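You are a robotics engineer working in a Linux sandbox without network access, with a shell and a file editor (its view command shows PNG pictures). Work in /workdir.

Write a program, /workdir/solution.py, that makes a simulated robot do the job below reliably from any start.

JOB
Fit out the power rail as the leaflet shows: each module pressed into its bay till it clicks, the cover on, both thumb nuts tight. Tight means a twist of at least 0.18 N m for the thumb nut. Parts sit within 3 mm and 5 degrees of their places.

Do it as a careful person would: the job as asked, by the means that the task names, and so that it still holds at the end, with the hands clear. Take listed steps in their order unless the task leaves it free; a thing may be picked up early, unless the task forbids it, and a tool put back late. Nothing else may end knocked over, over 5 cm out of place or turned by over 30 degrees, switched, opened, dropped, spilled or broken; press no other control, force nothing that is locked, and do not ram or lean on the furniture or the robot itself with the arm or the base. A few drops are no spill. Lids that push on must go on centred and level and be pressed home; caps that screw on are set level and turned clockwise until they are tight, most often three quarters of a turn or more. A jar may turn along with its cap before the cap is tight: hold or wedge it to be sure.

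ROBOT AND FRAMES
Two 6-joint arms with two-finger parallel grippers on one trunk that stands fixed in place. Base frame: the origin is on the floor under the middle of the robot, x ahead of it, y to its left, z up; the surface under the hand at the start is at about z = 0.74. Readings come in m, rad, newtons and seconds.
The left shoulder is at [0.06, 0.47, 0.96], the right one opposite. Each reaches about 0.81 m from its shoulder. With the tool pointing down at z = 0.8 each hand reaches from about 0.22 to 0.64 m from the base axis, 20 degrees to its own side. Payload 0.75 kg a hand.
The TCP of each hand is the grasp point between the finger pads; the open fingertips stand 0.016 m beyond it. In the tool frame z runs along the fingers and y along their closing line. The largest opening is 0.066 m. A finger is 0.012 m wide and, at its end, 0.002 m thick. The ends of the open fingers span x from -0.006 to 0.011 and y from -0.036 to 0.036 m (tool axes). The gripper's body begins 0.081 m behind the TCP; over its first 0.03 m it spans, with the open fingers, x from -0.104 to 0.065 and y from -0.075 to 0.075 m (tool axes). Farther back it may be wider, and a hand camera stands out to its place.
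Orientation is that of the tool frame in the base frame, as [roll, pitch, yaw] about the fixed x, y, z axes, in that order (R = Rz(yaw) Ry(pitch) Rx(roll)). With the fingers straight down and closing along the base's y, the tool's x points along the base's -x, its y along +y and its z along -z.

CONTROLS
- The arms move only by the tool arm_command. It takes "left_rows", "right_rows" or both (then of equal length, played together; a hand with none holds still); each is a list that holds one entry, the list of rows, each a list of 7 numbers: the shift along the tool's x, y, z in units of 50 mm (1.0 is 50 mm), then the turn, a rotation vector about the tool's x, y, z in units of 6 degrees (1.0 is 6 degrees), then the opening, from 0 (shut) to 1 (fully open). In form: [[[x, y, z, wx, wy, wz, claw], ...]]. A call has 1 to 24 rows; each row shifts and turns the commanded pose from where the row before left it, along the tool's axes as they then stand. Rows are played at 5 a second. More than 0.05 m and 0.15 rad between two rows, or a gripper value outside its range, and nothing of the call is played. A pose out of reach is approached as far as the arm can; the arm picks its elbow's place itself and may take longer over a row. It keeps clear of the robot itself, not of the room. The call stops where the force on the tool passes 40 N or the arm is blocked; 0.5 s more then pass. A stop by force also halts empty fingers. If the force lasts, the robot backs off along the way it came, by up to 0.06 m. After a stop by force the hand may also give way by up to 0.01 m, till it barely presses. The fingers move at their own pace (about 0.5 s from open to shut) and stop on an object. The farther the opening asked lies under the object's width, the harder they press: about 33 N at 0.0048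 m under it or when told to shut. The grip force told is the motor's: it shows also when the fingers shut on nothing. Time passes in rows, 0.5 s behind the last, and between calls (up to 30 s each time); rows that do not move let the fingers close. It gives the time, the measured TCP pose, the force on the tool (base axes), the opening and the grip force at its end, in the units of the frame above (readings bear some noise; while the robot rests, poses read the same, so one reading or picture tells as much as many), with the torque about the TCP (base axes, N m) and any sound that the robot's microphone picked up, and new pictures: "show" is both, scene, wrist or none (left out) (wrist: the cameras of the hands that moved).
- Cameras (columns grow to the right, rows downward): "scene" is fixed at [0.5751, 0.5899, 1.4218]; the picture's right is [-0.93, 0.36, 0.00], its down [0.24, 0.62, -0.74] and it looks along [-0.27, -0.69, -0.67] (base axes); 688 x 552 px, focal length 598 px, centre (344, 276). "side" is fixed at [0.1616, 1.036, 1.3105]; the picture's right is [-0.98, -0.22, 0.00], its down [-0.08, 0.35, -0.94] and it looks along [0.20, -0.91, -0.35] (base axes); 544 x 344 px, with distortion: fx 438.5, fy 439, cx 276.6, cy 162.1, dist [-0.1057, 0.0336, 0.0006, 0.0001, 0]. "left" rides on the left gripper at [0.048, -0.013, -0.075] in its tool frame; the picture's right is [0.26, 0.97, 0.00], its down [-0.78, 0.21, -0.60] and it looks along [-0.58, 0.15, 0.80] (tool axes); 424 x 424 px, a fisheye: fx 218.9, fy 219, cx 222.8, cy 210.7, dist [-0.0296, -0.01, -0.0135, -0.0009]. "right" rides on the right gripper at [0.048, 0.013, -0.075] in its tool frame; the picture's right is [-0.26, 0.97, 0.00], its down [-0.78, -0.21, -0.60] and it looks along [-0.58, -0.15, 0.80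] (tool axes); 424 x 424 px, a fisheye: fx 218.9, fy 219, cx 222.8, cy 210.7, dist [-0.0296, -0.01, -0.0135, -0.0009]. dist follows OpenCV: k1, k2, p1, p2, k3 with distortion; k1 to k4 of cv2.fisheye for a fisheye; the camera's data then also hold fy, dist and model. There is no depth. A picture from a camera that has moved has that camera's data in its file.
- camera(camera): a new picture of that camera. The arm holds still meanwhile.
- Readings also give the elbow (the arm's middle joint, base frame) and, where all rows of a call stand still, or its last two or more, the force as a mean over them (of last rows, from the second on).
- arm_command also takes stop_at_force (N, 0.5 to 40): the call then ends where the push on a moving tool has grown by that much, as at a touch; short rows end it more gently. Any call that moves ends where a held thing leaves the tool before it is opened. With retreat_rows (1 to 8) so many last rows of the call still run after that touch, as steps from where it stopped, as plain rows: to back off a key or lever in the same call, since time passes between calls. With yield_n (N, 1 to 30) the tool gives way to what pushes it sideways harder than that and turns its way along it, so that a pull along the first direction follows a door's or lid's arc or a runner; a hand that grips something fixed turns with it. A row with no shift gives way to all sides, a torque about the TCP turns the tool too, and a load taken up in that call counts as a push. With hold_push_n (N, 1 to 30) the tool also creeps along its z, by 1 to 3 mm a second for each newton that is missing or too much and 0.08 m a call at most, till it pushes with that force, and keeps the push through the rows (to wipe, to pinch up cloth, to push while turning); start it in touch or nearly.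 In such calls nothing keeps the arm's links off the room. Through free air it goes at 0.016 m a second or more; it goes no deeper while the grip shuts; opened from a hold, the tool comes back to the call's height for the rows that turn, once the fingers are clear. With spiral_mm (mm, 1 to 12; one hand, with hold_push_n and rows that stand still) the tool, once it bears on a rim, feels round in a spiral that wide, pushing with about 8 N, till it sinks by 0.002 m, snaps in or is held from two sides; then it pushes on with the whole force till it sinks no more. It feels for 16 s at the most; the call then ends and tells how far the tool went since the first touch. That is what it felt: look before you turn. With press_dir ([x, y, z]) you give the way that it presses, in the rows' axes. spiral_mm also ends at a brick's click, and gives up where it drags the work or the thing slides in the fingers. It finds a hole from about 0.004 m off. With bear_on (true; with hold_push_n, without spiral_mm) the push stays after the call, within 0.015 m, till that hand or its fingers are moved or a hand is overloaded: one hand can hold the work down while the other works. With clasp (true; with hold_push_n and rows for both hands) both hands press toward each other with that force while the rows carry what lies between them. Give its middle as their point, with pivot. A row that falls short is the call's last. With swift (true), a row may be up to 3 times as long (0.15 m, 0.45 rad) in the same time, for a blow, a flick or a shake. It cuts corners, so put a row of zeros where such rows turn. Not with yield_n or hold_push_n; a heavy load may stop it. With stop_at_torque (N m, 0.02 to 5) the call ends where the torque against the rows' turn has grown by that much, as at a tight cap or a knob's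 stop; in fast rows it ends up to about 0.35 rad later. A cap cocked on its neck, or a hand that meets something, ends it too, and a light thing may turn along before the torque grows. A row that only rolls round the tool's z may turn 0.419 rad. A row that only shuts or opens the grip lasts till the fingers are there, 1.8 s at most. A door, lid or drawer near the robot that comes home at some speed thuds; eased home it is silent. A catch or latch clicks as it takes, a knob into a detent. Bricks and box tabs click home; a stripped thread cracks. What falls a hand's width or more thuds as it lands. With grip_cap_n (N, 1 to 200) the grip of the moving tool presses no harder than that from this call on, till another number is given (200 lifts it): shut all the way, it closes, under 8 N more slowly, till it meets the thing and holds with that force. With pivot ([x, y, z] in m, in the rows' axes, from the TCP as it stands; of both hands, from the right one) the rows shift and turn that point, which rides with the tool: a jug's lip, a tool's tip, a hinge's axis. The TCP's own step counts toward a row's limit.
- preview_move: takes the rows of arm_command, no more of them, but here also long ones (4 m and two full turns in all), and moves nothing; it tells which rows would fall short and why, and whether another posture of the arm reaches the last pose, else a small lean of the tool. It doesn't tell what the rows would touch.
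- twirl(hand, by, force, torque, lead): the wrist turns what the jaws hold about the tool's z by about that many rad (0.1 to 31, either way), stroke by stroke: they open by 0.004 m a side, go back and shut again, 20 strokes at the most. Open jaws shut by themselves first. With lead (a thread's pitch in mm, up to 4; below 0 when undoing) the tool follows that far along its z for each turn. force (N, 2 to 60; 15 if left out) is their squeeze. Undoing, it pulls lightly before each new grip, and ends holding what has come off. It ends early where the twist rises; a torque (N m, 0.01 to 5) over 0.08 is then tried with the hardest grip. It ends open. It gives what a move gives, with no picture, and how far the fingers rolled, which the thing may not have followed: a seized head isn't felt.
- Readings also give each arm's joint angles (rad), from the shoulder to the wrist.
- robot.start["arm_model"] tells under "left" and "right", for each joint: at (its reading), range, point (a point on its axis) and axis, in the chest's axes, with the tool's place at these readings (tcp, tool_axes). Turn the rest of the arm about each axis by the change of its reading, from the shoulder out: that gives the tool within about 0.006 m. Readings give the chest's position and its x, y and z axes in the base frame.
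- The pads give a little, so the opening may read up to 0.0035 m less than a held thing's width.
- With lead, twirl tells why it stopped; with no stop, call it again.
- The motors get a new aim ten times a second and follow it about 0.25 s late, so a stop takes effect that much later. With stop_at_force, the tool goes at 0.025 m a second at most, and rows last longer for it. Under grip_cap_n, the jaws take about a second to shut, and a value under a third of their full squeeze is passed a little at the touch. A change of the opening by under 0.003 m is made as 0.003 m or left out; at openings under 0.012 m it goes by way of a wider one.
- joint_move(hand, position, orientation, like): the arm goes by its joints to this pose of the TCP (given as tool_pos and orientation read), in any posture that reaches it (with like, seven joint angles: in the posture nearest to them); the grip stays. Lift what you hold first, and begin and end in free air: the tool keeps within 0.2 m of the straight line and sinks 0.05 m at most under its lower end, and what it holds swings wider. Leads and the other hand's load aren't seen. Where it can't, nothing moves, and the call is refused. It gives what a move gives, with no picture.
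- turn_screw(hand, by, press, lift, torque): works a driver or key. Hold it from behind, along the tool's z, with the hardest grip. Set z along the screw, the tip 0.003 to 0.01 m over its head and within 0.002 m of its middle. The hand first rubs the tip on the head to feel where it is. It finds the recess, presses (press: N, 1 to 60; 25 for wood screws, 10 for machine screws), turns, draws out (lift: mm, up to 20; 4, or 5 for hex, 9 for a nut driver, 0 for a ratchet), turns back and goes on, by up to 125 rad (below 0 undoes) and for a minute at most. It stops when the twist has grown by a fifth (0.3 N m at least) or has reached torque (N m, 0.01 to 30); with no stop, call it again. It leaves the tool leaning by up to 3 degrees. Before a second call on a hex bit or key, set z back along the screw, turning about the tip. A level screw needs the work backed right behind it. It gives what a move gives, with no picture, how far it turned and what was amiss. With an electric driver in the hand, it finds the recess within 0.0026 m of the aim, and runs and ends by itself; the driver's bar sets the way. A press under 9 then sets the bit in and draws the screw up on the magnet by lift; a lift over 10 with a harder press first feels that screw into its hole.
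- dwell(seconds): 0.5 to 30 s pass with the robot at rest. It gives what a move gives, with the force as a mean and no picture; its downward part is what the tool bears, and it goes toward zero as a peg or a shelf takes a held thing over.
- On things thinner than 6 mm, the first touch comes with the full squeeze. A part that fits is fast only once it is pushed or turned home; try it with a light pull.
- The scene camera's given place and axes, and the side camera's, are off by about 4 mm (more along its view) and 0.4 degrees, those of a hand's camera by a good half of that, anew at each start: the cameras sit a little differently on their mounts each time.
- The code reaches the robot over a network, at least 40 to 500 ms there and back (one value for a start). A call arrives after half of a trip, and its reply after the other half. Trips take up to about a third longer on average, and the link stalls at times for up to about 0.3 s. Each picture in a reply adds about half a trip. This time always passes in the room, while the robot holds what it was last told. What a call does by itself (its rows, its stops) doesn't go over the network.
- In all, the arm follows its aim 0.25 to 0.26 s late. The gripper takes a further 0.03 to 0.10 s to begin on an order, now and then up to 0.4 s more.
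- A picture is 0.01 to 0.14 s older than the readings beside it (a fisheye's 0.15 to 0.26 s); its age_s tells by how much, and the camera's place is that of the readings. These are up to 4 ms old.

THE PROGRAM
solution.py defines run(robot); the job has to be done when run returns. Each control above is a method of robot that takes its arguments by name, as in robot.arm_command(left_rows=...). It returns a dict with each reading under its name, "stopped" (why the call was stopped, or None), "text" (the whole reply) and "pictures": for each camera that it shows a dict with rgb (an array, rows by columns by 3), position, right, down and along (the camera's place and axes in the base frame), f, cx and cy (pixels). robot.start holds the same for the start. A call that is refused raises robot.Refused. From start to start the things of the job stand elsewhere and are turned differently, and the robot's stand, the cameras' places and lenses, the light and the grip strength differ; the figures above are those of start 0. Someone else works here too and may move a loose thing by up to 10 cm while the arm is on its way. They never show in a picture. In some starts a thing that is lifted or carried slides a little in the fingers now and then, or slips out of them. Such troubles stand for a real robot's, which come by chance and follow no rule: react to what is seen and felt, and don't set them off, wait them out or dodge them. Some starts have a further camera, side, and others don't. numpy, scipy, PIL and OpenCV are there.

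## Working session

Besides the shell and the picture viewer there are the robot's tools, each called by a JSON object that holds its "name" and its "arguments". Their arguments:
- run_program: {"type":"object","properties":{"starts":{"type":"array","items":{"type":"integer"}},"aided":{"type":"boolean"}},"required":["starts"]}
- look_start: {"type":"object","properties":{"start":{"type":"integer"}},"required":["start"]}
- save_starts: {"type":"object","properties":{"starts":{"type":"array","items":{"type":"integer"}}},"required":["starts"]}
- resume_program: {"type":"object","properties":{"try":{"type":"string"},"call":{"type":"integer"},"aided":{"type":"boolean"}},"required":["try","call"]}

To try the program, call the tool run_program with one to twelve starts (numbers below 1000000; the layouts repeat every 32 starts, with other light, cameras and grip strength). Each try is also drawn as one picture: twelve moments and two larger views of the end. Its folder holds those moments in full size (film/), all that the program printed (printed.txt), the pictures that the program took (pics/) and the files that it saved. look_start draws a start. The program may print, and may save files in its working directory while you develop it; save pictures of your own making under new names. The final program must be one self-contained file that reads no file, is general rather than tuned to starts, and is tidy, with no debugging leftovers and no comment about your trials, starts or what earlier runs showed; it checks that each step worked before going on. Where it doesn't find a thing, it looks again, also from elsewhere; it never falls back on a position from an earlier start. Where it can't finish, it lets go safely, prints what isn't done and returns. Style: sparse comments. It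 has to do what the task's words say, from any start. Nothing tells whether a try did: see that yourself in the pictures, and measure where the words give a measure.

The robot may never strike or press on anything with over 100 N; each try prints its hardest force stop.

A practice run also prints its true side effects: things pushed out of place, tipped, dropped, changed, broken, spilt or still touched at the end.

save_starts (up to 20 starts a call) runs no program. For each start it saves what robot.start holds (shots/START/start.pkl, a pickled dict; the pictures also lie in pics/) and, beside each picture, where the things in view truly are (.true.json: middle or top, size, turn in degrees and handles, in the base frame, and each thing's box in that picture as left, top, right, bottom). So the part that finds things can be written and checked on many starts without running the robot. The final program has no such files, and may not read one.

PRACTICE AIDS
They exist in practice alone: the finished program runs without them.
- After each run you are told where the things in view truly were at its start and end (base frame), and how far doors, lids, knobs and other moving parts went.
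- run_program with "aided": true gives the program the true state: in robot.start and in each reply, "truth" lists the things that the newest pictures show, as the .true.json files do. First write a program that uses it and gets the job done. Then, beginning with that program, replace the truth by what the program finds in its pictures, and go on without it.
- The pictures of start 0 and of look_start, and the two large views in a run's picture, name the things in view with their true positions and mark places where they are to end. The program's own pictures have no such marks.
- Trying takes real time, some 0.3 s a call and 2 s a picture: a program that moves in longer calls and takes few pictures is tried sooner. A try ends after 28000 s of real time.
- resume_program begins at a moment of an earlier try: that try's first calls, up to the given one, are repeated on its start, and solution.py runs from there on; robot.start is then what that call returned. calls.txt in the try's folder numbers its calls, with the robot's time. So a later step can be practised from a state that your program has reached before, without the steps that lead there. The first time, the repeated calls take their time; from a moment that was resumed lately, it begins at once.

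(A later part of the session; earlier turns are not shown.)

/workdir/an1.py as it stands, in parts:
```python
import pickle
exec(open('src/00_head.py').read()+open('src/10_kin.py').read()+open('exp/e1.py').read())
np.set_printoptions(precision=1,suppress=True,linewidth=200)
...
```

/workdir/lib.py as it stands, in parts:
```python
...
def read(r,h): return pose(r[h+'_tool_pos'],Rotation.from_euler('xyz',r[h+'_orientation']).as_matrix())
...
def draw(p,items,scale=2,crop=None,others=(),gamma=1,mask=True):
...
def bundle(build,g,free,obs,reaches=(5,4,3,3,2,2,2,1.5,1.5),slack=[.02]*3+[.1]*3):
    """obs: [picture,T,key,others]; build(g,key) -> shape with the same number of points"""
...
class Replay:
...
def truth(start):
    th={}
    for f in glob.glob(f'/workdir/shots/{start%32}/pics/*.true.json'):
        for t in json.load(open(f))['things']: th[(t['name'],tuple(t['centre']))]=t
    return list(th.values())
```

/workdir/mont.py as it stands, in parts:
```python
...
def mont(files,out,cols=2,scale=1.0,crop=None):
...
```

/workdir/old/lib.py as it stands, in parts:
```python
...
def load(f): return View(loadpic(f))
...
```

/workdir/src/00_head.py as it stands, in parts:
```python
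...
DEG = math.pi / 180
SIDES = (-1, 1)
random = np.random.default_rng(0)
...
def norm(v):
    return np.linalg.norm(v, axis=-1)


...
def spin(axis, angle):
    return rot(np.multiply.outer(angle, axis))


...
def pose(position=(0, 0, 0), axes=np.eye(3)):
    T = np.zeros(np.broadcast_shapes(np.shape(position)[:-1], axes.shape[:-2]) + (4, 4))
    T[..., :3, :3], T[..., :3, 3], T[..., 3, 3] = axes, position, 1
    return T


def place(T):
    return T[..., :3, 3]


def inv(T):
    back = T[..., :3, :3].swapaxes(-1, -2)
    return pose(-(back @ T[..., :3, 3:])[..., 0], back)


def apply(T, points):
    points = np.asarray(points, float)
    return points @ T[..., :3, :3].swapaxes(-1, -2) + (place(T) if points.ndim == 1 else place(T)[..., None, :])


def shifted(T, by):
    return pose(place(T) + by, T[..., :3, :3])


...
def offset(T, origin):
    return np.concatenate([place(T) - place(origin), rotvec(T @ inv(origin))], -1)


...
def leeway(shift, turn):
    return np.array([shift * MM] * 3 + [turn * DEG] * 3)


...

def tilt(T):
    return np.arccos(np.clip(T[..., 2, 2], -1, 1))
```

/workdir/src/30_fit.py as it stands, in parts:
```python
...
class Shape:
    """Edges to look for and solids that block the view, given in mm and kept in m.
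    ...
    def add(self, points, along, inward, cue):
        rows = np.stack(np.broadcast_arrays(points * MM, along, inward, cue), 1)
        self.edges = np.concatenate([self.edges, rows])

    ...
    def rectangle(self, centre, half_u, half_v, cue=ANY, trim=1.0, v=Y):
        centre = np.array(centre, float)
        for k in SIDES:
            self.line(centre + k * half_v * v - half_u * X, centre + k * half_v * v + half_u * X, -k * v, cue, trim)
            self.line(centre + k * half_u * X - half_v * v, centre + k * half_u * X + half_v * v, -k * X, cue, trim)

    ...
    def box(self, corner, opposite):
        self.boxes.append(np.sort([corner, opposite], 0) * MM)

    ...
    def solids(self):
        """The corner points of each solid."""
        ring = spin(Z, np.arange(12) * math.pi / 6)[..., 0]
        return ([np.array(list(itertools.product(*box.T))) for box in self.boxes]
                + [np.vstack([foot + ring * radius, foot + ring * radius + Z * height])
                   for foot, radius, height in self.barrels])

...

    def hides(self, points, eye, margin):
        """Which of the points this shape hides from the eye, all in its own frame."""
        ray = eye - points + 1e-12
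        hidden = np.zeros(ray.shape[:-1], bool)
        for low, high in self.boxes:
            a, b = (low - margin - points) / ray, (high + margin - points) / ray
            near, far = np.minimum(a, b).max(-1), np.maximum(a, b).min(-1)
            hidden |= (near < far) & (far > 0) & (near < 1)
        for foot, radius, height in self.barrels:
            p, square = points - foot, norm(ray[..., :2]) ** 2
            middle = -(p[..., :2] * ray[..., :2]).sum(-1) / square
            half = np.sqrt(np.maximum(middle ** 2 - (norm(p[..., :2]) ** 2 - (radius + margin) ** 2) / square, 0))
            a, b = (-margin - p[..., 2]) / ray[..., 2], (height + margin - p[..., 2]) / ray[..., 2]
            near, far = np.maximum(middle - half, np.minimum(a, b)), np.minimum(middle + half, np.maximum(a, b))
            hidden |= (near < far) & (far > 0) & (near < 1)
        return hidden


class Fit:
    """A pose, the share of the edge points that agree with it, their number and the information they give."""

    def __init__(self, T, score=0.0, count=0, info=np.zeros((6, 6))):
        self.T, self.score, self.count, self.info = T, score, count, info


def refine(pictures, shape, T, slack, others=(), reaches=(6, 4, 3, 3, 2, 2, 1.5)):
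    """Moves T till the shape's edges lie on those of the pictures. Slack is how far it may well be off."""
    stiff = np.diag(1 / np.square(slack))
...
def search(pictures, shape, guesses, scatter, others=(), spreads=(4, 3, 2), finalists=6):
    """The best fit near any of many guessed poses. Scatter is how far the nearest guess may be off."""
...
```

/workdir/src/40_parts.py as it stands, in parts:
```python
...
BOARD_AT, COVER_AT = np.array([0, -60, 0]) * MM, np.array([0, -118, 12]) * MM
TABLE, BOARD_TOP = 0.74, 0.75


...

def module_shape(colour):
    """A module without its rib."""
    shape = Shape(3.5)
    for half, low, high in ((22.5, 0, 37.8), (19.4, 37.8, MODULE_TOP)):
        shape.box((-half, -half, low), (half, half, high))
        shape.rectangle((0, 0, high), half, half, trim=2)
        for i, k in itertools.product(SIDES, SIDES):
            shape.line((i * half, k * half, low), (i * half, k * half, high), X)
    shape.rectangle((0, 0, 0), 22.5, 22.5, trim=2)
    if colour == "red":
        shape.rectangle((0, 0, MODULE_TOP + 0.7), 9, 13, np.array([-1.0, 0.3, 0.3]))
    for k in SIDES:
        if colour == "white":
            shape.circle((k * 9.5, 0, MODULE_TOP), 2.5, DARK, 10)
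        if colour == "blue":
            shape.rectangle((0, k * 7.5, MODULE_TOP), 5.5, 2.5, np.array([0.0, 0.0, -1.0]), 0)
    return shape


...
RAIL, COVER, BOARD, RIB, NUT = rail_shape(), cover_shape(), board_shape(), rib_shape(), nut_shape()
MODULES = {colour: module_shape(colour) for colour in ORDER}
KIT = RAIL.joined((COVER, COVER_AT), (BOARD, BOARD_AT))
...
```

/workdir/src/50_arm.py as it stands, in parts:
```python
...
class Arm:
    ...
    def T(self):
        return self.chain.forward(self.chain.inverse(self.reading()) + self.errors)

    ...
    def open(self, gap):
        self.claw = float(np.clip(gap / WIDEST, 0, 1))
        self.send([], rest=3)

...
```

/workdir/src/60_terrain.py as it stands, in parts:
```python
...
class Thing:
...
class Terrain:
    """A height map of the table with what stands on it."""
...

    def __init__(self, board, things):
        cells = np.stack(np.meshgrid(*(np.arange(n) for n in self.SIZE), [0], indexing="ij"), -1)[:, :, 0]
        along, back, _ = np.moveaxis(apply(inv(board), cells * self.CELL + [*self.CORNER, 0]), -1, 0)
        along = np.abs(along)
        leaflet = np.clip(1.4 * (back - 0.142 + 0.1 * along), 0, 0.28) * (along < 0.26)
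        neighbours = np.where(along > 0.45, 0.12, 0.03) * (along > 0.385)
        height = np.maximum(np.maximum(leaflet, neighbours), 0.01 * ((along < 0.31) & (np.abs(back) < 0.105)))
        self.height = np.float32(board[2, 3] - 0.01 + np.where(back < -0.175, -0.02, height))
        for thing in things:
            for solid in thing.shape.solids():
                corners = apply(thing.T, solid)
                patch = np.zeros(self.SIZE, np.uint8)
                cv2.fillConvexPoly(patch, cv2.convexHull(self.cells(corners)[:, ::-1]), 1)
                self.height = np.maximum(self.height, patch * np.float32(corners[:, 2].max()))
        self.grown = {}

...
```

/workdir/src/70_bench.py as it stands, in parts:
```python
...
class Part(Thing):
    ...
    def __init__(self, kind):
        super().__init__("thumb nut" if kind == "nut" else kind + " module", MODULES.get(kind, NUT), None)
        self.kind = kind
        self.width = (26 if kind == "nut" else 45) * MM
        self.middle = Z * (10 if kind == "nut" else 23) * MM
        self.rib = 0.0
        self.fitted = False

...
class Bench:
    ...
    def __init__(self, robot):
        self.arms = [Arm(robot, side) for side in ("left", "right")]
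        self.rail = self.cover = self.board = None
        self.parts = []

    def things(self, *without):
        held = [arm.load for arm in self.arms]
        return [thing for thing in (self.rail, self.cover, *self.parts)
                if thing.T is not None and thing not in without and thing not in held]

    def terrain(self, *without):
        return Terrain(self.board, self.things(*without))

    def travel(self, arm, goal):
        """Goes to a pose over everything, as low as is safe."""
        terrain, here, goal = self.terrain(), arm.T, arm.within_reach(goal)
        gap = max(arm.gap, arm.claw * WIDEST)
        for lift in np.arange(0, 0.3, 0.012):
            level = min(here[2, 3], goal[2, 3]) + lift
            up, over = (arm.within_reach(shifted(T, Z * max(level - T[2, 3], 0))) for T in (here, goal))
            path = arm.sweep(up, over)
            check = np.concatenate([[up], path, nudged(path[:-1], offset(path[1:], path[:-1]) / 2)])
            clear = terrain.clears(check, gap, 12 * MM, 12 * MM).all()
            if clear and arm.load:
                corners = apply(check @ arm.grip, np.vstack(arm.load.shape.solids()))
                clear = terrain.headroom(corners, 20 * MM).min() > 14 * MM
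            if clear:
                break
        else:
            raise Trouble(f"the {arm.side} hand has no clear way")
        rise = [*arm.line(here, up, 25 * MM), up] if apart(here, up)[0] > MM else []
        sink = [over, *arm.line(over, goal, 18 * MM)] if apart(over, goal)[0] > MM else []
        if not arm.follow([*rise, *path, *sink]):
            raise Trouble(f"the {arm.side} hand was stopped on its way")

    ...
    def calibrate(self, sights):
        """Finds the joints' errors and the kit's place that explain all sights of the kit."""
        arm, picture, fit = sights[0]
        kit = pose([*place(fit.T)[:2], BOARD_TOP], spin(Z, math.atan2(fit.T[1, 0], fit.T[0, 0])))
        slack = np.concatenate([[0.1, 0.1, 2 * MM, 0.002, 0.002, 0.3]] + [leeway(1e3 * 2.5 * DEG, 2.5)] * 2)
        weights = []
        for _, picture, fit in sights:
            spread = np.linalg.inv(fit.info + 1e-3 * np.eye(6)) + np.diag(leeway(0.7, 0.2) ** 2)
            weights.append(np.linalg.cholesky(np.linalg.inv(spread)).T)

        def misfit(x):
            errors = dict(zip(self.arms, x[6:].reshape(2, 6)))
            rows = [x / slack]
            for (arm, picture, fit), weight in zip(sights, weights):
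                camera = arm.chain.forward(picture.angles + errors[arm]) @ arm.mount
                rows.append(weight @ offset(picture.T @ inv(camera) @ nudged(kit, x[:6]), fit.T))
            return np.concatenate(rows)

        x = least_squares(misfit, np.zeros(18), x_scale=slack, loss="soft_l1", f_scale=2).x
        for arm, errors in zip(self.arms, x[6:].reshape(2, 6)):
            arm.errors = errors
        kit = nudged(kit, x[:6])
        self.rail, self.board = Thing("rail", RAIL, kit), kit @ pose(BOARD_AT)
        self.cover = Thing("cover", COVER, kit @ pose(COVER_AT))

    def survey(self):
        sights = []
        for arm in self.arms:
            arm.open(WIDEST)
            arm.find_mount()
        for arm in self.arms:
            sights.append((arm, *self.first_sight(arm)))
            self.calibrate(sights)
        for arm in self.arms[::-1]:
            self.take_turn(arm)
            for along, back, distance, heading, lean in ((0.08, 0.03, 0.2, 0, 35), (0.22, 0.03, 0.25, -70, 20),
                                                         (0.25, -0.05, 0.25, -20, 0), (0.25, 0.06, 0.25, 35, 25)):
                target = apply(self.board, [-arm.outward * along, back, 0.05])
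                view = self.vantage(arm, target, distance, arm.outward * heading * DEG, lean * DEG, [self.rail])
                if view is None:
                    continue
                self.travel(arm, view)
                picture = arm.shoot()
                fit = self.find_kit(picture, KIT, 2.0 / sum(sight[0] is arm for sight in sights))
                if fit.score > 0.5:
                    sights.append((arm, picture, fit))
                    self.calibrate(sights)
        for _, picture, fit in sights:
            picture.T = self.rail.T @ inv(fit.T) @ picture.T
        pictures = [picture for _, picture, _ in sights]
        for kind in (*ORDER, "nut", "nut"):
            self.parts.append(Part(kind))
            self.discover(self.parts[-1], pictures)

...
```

View /workdir/start0/pics/000_scene.png

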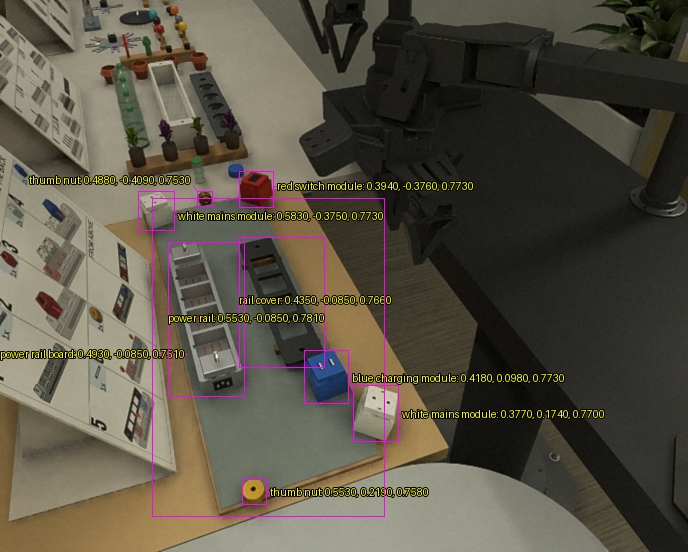

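```bash
cd /workdir && ls runs runs/006_start0 runs/006_start0/pics | head -70; cat mont.py; python3 - <<'E'
from lib import *
for t in truth(0): print({k:v for k,v in t.items() if k!='box'})
r=Replay('006_start0')
print(r.log[3][2]['text'])
print([k for k in r.log[3][2]])
E
```

```text
runs:
003_start1
004_start1
005_start6
006_start0
006_start4
006_start7

runs/006_start0:
calls.txt
film
film.png
log.pkl
pics
printed.txt
solution.py

runs/006_start0/pics:
000_left.json
000_left.png
000_right.json
000_right.png
000_scene.json
000_scene.png
000_side.json
000_side.png
002_left.json
002_left.png
004_right.json
004_right.png
007_left.json
007_left.png
010_right.json
010_right.png
014_right.json
014_right.png
017_right.json
017_right.png
020_right.json
020_right.png
023_right.json
023_right.png
027_left.json
027_left.png
030_left.json
030_left.png
033_left.json
033_left.png
036_left.json
036_left.png
import sys,cv2,numpy as np
def mont(files,out,cols=2,scale=1.0,crop=None):
    ims=[]
    for f in files:
        im=cv2.imread(f) if isinstance(f,str) else f
        if crop: im=im[crop[1]:crop[3],crop[0]:crop[2]]
        if scale!=1: im=cv2.resize(im,None,fx=scale,fy=scale,interpolation=cv2.INTER_CUBIC if scale>1 else cv2.INTER_AREA)
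        ims.append(im)
    h=max(i.shape[0] for i in ims); w=max(i.shape[1] for i in ims)
    rows=(len(ims)+cols-1)//cols
    M=np.zeros((rows*h,cols*w,3),np.uint8)
    for k,i in enumerate(ims):
        M[k//cols*h:k//cols*h+i.shape[0],k%cols*w:k%cols*w+i.shape[1]]=i
    cv2.imwrite(out,M)
if __name__=='__main__':
    mont(sys.argv[4:],sys.argv[1],int(sys.argv[2]),float(sys.argv[3]))
{'name': 'rail cover', 'centre': [0.435, -0.085, 0.766], 'size': [0.284, 0.058, 0.008], 'yaw': -90.0, 'tilt': 0, 'foot_top_z': [0.762, 0.77]}
{'name': 'red switch module', 'centre': [0.394, -0.376, 0.773], 'size': [0.045, 0.048, 0.047], 'yaw': -47.0, 'tilt': 0, 'foot_top_z': [0.75, 0.797]}
{'name': 'white mains module', 'centre': [0.377, 0.174, 0.77], 'size': [0.045, 0.048, 0.047], 'yaw': 146.0, 'tilt': 16, 'foot_top_z': [0.739, 0.802]}
{'name': 'white mains module', 'centre': [0.583, -0.375, 0.773], 'size': [0.045, 0.048, 0.047], 'yaw': -79.0, 'tilt': 0, 'foot_top_z': [0.75, 0.797]}
{'name': 'blue charging module', 'centre': [0.418, 0.098, 0.773], 'size': [0.045, 0.048, 0.047], 'yaw': 93.0, 'tilt': 0, 'foot_top_z': [0.75, 0.797]}
{'name': 'thumb nut', 'centre': [0.553, 0.219, 0.758], 'size': [0.026, 0.026, 0.016], 'yaw': -28.0, 'tilt': 0, 'foot_top_z': [0.75, 0.766]}
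{'name': 'thumb nut', 'centre': [0.488, -0.409, 0.753], 'size': [0.026, 0.026, 0.016], 'yaw': -177.0, 'tilt': 90, 'foot_top_z': [0.737, 0.768]}
{'name': 'power rail board', 'centre': [0.493, -0.085, 0.751], 'size': [0.62, 0.21, 0.022], 'yaw': -90.0, 'tilt': 0, 'foot_top_z': [0.74, 0.762]}
{'name': 'power rail', 'centre': [0.553, -0.085, 0.781], 'size': [0.284, 0.058, 0.063], 'yaw': -90.0, 'tilt': 0, 'foot_top_z': [0.75, 0.813]}
clock: 3.4
left_tool_pos: [0.3297, 0.1302, 1.0134]
left_orientation: [3.133, -0.007, 3.141]
left_contact_force: [-2.2, 2.1, -1.6]
left_mean force: [-1.84, 1.94, -1.52]
left_torque: [-0.1, -0.07, 0.02]
left_finger_gap: 0.0659
left_grip_force: 0.0
left_joint angles: [0.901, 0.267, 0.0, 1.372, 0.0, 1.513, 0.899]
left_elbow: [0.1451, 0.363, 1.2339]
right_tool_pos: [0.3129, -0.1674, 1.1047]
right_orientation: [-3.135, -0.005, -3.14]
right_contact_force: [-0.9, 0.7, 0.6]
right_mean force: [0.06, -0.23, -0.08]
right_torque: [0.01, 0.01, -0.01]
right_finger_gap: 0.0659
right_grip_force: 0.0
right_joint angles: [0.874, 0.143, 0.0, 1.241, 0.0, 1.768, 0.873]
right_elbow: [0.1251, -0.3919, 1.248]
right joints allow a turn about the tool's z of: [2.094, -3.84]
chest position: [0.0, -0.0001, 0.96]
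chest axes: [[1.0, 0.0, 0.0], [0.0, 1.0, 0.0], [0.0, 0.0, 1.0]]
['stopped', 'text', 'clock', 'left_tool_pos', 'left_orientation', 'left_contact_force', 'left_mean force', 'left_torque', 'left_finger_gap', 'left_grip_force', 'left_joint angles', 'left_elbow', 'right_tool_pos', 'right_orientation', 'right_contact_force', 'right_mean force', 'right_torque', 'right_finger_gap', 'right_grip_force', 'right_joint angles', 'right_elbow', "right joints allow a turn about the tool's z of", 'chest position', 'chest axes', 'pictures']
```

```bash
cd /workdir && python3 mont.py v/a.png 4 0.9 runs/006_start0/pics/0{07_left,10_right,14_right,17_right,20_right,23_right,27_left,30_left,33_left,36_left}.png runs/006_start4/pics/0{07_left,10_right}.png; python3 - <<'E'
from lib import *
for s in range(32):
    t=truth(s); b=[x for x in t if x['name']=='power rail board'][0]
    l=[x for x in t if 'leaflet' in x['name'] or 'sheet' in x['name']]
    print(s,b['centre'][:2],[(x['name'][:12],(np.array(x['centre'])-b['centre']).round(3).tolist()[:2],x['yaw']) for x in l][:2])
E
```

```text
0 [0.493, -0.085] []
1 [0.443, -0.035] []
2 [0.493, 0.015] []
3 [0.443, -0.035] []
4 [0.543, 0.015] []
5 [0.543, -0.085] []
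6 [0.493, 0.015] []
7 [0.493, -0.135] []
8 [0.443, -0.035] [('power rail l', [0.292, -0.008], -89.0)]
9 [0.443, -0.035] [('power rail l', [0.24, -0.001], -90.0)]
10 [0.493, 0.015] [('power rail l', [0.234, 0.073], -89.0)]
11 [0.493, -0.135] []
12 [0.493, -0.035] [('power rail l', [0.243, -0.017], -91.0)]
13 [0.443, 0.065] [('power rail l', [0.286, 0.044], -89.0)]
14 [0.493, 0.065] []
15 [0.443, -0.085] []
16 [0.443, -0.085] [('power rail l', [0.261, 0.075], -100.0)]
17 [0.443, -0.135] [('power rail l', [0.278, -0.084], -84.0)]
18 [0.443, -0.085] [('power rail l', [0.272, -0.006], -85.0)]
19 [0.493, -0.035] [('power rail l', [0.275, -0.076], -87.0)]
20 [0.493, -0.035] []
21 [0.543, 0.015] []
22 [0.543, -0.135] []
23 [0.493, 0.015] []
24 [0.593, -0.085] []
25 [0.493, -0.135] []
26 [0.493, -0.035] []
27 [0.493, -0.135] [('power rail l', [0.278, -0.04], -95.0)]
28 [0.443, -0.135] [('power rail l', [0.259, -0.057], -89.0)]
29 [0.443, -0.135] [('power rail l', [0.242, 0.053], -87.0)]
30 [0.443, -0.035] [('power rail l', [0.245, 0.092], -88.0)]
31 [0.443, -0.035] [('power rail l', [0.263, -0.02], -90.0)]
```

View /workdir/v/a.png

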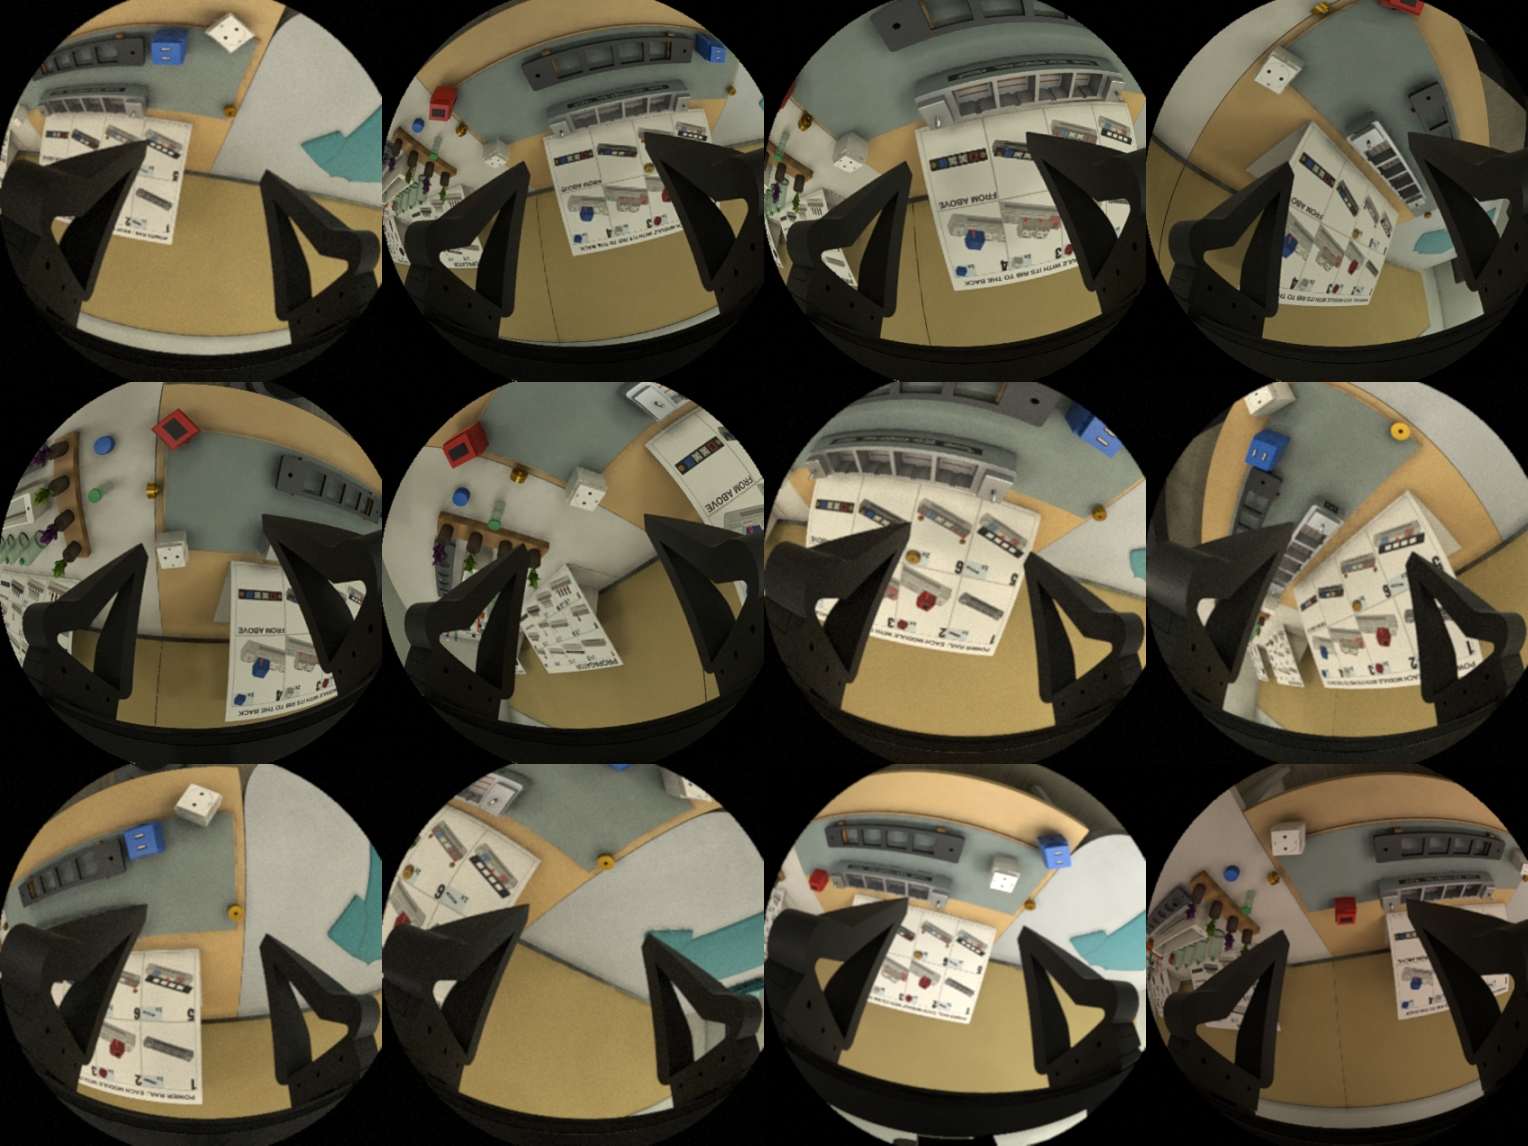

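```bash
cd /workdir && python3 - <<'E'
import re
s=open('src/30_fit.py').read()
old=s[s.index('    def hides(self'):s.index('class Fit:')]
new='''    def hides(self, points, eye, margin):
        """Which of the points this shape hides from the eye, all in its own frame."""
        start, ray = (np.moveaxis(v, -1, 0).astype(np.float32, order="C")
                      for v in np.broadcast_arrays(points, eye - points + 1e-9))
        pace, hidden = 1 / ray, np.zeros(ray.shape[1:], bool)

        def span(axis, low, high):
            a, b = (float(low - margin) - start[axis]) * pace[axis], (float(high + margin) - start[axis]) * pace[axis]
            return np.minimum(a, b), np.maximum(a, b)

        def overlap(*spans):
            near, far = 0, 1
            for a, b in spans:
                near, far = np.maximum(near, a), np.minimum(far, b)
            return near < far

        for low, high in self.boxes:
            hidden |= overlap(*(span(axis, low[axis], high[axis]) for axis in range(3)))
        for foot, radius, height in self.barrels:
            x, y, square = start[0] - foot[0], start[1] - foot[1], ray[0] ** 2 + ray[1] ** 2
            middle = -(x * ray[0] + y * ray[1]) / square
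            half = np.sqrt(np.maximum(middle ** 2 - (x ** 2 + y ** 2 - (radius + margin) ** 2) / square, 0))
            hidden |= overlap((middle - half, middle + half), span(2, foot[2], foot[2] + height))
        return hidden


'''
s=s.replace(old,new); open('src/30_fit.py','w').write(s)
s=open('src/00_head.py').read()
s=s.replace("    return np.linalg.norm(v, axis=-1)","    return np.sqrt(np.einsum(\"...i,...i\", v, v))")
open('src/00_head.py','w').write(s)
E
cat > t.py <<'E'
from lib import *
S=pickle.load(open('v/survey.pkl','rb'))
def build(g,key):
    sh=Shape(14); a=g['a']*DEG; v=np.array([0,math.cos(a),math.sin(a)])
    sh.spacing=14
    for k in SIDES:
        for t in np.linspace(0.04,0.96,20):
            sh.add(np.array([k*g['w']*X+t*g['L']*v+Z*g['z']]),v,-k*X,np.array([0,0,1.]))
    for e,k in ((0,1),(1,-1)):
        for t in np.linspace(-.96,.96,28):
            sh.add(np.array([t*g['w']*X+e*g['L']*v+Z*g['z']]),X,k*v,np.array([0,0,1.]))
    return sh
g=dict(w=210,L=310,a=58,z=0)
ims=[];obs=[]
for run,(sights,rail,arms) in S.items():
    pics=[s[1] for s in sights]
    board=rail@pose(BOARD_AT)
    n=4000
    gs=board@pose(random.uniform(-1,1,(n,3))*[.12,.05,0]+[0,.165,-.01],spin(Z,random.uniform(-.22,.22,n)))
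    t=time.time(); f=search(pics[:2]+pics[3:4]+pics[7:8],build(g,0),gs,np.array([5e-3,5e-3,1e-3,.02,.003,.02])); print(run,f.score,f.count,offset(inv(board)@f.T,np.eye(4))*U,time.time()-t)
    for p in (pics[0],pics[1],pics[3],pics[7]): ims.append(draw(p,[(build(g,0),f.T)],1)); obs.append([p,f.T,0,[]])
g=bundle(build,g,['L'],obs,reaches=(12,8,6,5,4,3,3,2))
for o,(run,(sights,rail,arms)) in zip(obs[::4],S.items()): print(offset(inv(rail@pose(BOARD_AT))@o[1],np.eye(4))*U)
mont(ims,'v/a.png',4,.8)
E
python3 t.py
```

```text
006_start0 0.6338191391287595 288 [-26.2  132.21  -3.98  -0.69  -0.47  -2.86] 3.3307950496673584
006_start4 0.6997585015025001 256 [-86.78 180.51  -5.58   0.02   0.14  -1.83] 3.336941719055176
006_start7 0.6680612100353501 263 [-24.56 179.73  -5.81   0.27  -0.69   3.92] 3.430344820022583
median miss 0.07300866609168755
L=300.12(0.33)
[-26.26 129.26  -1.52   1.11   0.01  -2.12]
[-84.52 177.34  -3.84   2.39  -0.17  -2.14]
[-26.91 175.38  -2.45   1.91  -0.27   4.41]
```

View /workdir/v/a.png

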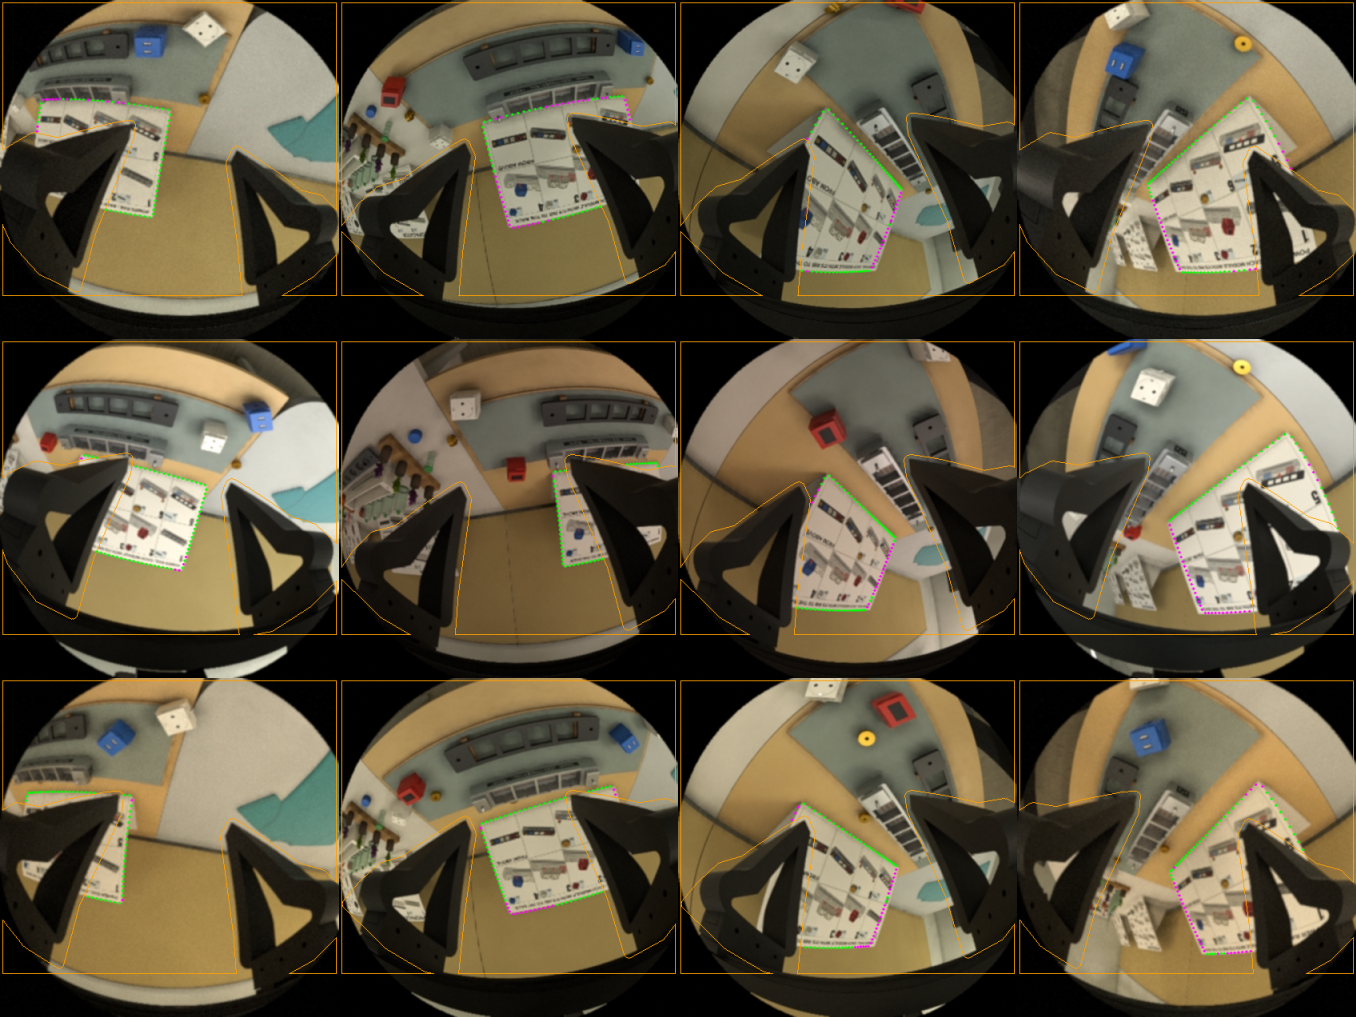

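```bash
cd /workdir && python3 - <<'E'
s=open('src/40_parts.py').read()
s=s.replace('''def module_shape(colour):''','''def leaflet_shape():
    """The origin is the middle of its lower edge."""
    shape = Shape(14)
    shape.rectangle(150 * LEAFLET_SLOPE, 210, 150, Z, 8, LEAFLET_SLOPE)
    for length in range(20, 300, 40):
        shape.box((-208, length * LEAFLET_SLOPE[1] + 2, -8), (208, 190, length * LEAFLET_SLOPE[2]))
    return shape


def module_shape(colour):''')
s=s.replace("TABLE, BOARD_TOP = 0.74, 0.75\n","BOARD_TOP = 0.75\nLEAFLET_SLOPE = np.array([0, math.cos(60 * DEG), math.sin(60 * DEG)])\n")
s=s.replace("MODULES = {colour","LEAFLET = leaflet_shape()\nMODULES = {colour")
open('src/40_parts.py','w').write(s)
s=open('src/60_terrain.py').read()
old=s[s.index('    def __init__(self, board, things):'):s.index('        self.grown = {}')]
new='''    def __init__(self, board, leaflet, things):
        cells = np.stack(np.meshgrid(*(np.arange(n) for n in self.SIZE), [0], indexing="ij"), -1)[:, :, 0]
        points = cells * self.CELL + [*self.CORNER, 0]
        along, back, _ = np.moveaxis(apply(inv(board), points), -1, 0)
        height = np.where(back < -0.175, -0.02, 0.01 * ((np.abs(along) < 0.31) & (np.abs(back) < 0.105)))
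        height = np.where(np.abs(along) > 0.385, np.where(np.abs(along) > 0.45, 0.12, 0.03), height)
        along, back, _ = np.moveaxis(apply(inv(leaflet * [[1], [1], [0], [1]] + np.diag([0, 0, 1, 0])), points), -1, 0)
        height = np.where((np.abs(along) < 0.218) & (back > -0.008), np.minimum(0.026 + 1.75 * back, 0.28), height)
        self.height = np.float32(board[2, 3] - 0.01 + height)
        for thing in things:
            for solid in thing.shape.solids():
                corners = apply(thing.T, solid)
                patch = np.zeros(self.SIZE, np.uint8)
                cv2.fillConvexPoly(patch, cv2.convexHull(self.cells(corners)[:, ::-1]), 1)
                self.height = np.maximum(self.height, patch * np.float32(corners[:, 2].max()))
'''
new=new.replace("inv(leaflet * [[1], [1], [0], [1]] + np.diag([0, 0, 1, 0]))","inv(level(leaflet))")
s=s.replace(old,new); open('src/60_terrain.py','w').write(s)
s=open('src/00_head.py').read()
s=s.replace('''def tilt(T):
    return np.arccos(np.clip(T[..., 2, 2], -1, 1))
''','''def tilt(T):
    return np.arccos(np.clip(T[..., 2, 2], -1, 1))


def level(T):
    return pose(place(T), spin(Z, np.arctan2(T[..., 1, 0], T[..., 0, 0])))
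''')
open('src/00_head.py','w').write(s)
s=open('src/70_bench.py').read()
s=s.replace("self.rail = self.cover = self.board = None","self.rail = self.cover = self.leaflet = self.board = None")
s=s.replace("for thing in (self.rail, self.cover, *self.parts)\n                if thing.T","for thing in (self.rail, self.cover, self.leaflet, *self.parts)\n                if thing.T")
s=s.replace("Terrain(self.board, self.things(*without))","Terrain(self.board, self.leaflet.T, self.things(*without))")
s=s.replace('''            self.calibrate(sights)
        for arm in self.arms[::-1]:''','''            self.calibrate(sights)
        self.find_leaflet(sights)
        for arm in self.arms[::-1]:''')
s=s.replace('''        for _, picture, fit in sights:
            picture.T = self.rail.T @ inv(fit.T) @ picture.T
        pictures = [picture for _, picture, _ in sights]
''','''        self.find_leaflet(sights)
        pictures = [picture for _, picture, _ in sights]
''')
s=s.replace('''    def survey(self):''','''    def find_leaflet(self, sights):
        """Where it is not seen, it is taken to stand right behind the board."""
        for _, picture, fit in sights:
            picture.T, fit.T = self.rail.T @ inv(fit.T) @ picture.T, self.rail.T
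        count = 4000
        guesses = self.board @ pose(random.uniform(-1, 1, (count, 3)) * [0.13, 0.06, 0] + [0, 0.17, -0.002],
                                    spin(Z, random.uniform(-0.25, 0.25, count)))
        fit = search([sight[1] for sight in sights[:2]], LEAFLET, guesses, leeway(5, 1) * [1, 1, 0.2, 0.5, 0.2, 1])
        self.leaflet = Thing("leaflet", LEAFLET, fit.T if fit.score > 0.3 else self.board @ pose(0.115 * Y))

    def survey(self):''')
s=s.replace("kit = pose([*place(fit.T)[:2], BOARD_TOP], spin(Z, math.atan2(fit.T[1, 0], fit.T[0, 0])))","kit = shifted(level(fit.T), Z * (BOARD_TOP - fit.T[2, 3]))")
s=s.replace("level = min(here[2, 3], goal[2, 3]) + lift","height = min(here[2, 3], goal[2, 3]) + lift").replace("max(level - T[2, 3], 0)","max(height - T[2, 3], 0)")
open('src/70_bench.py','w').write(s)
E
grep -n "picture.T, fit.T =" src/70_bench.py; ls runs/004_start1/pics | grep png | head -30 | tr '\n' ' '; python3 mont.py v/a.png 4 0.9 $(ls runs/004_start1/pics/*.png | sed -n 5,16p)
```

```text
197:            picture.T, fit.T = self.rail.T @ inv(fit.T) @ picture.T, self.rail.T
000_left.png 000_right.png 000_scene.png 000_side.png 002_right.png 007_left.png 009_left.png 011_left.png 014_left.png 016_left.png 018_left.png 021_left.png 023_left.png 026_left.png 028_left.png 032_left.png 035_left.png 037_left.png 038_scene.png 039_side.png 086_right.png 088_right.png 091_right.png 093_right.png 096_right.png 098_right.png 101_right.png 103_right.png 104_scene.png 105_side.png 
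```

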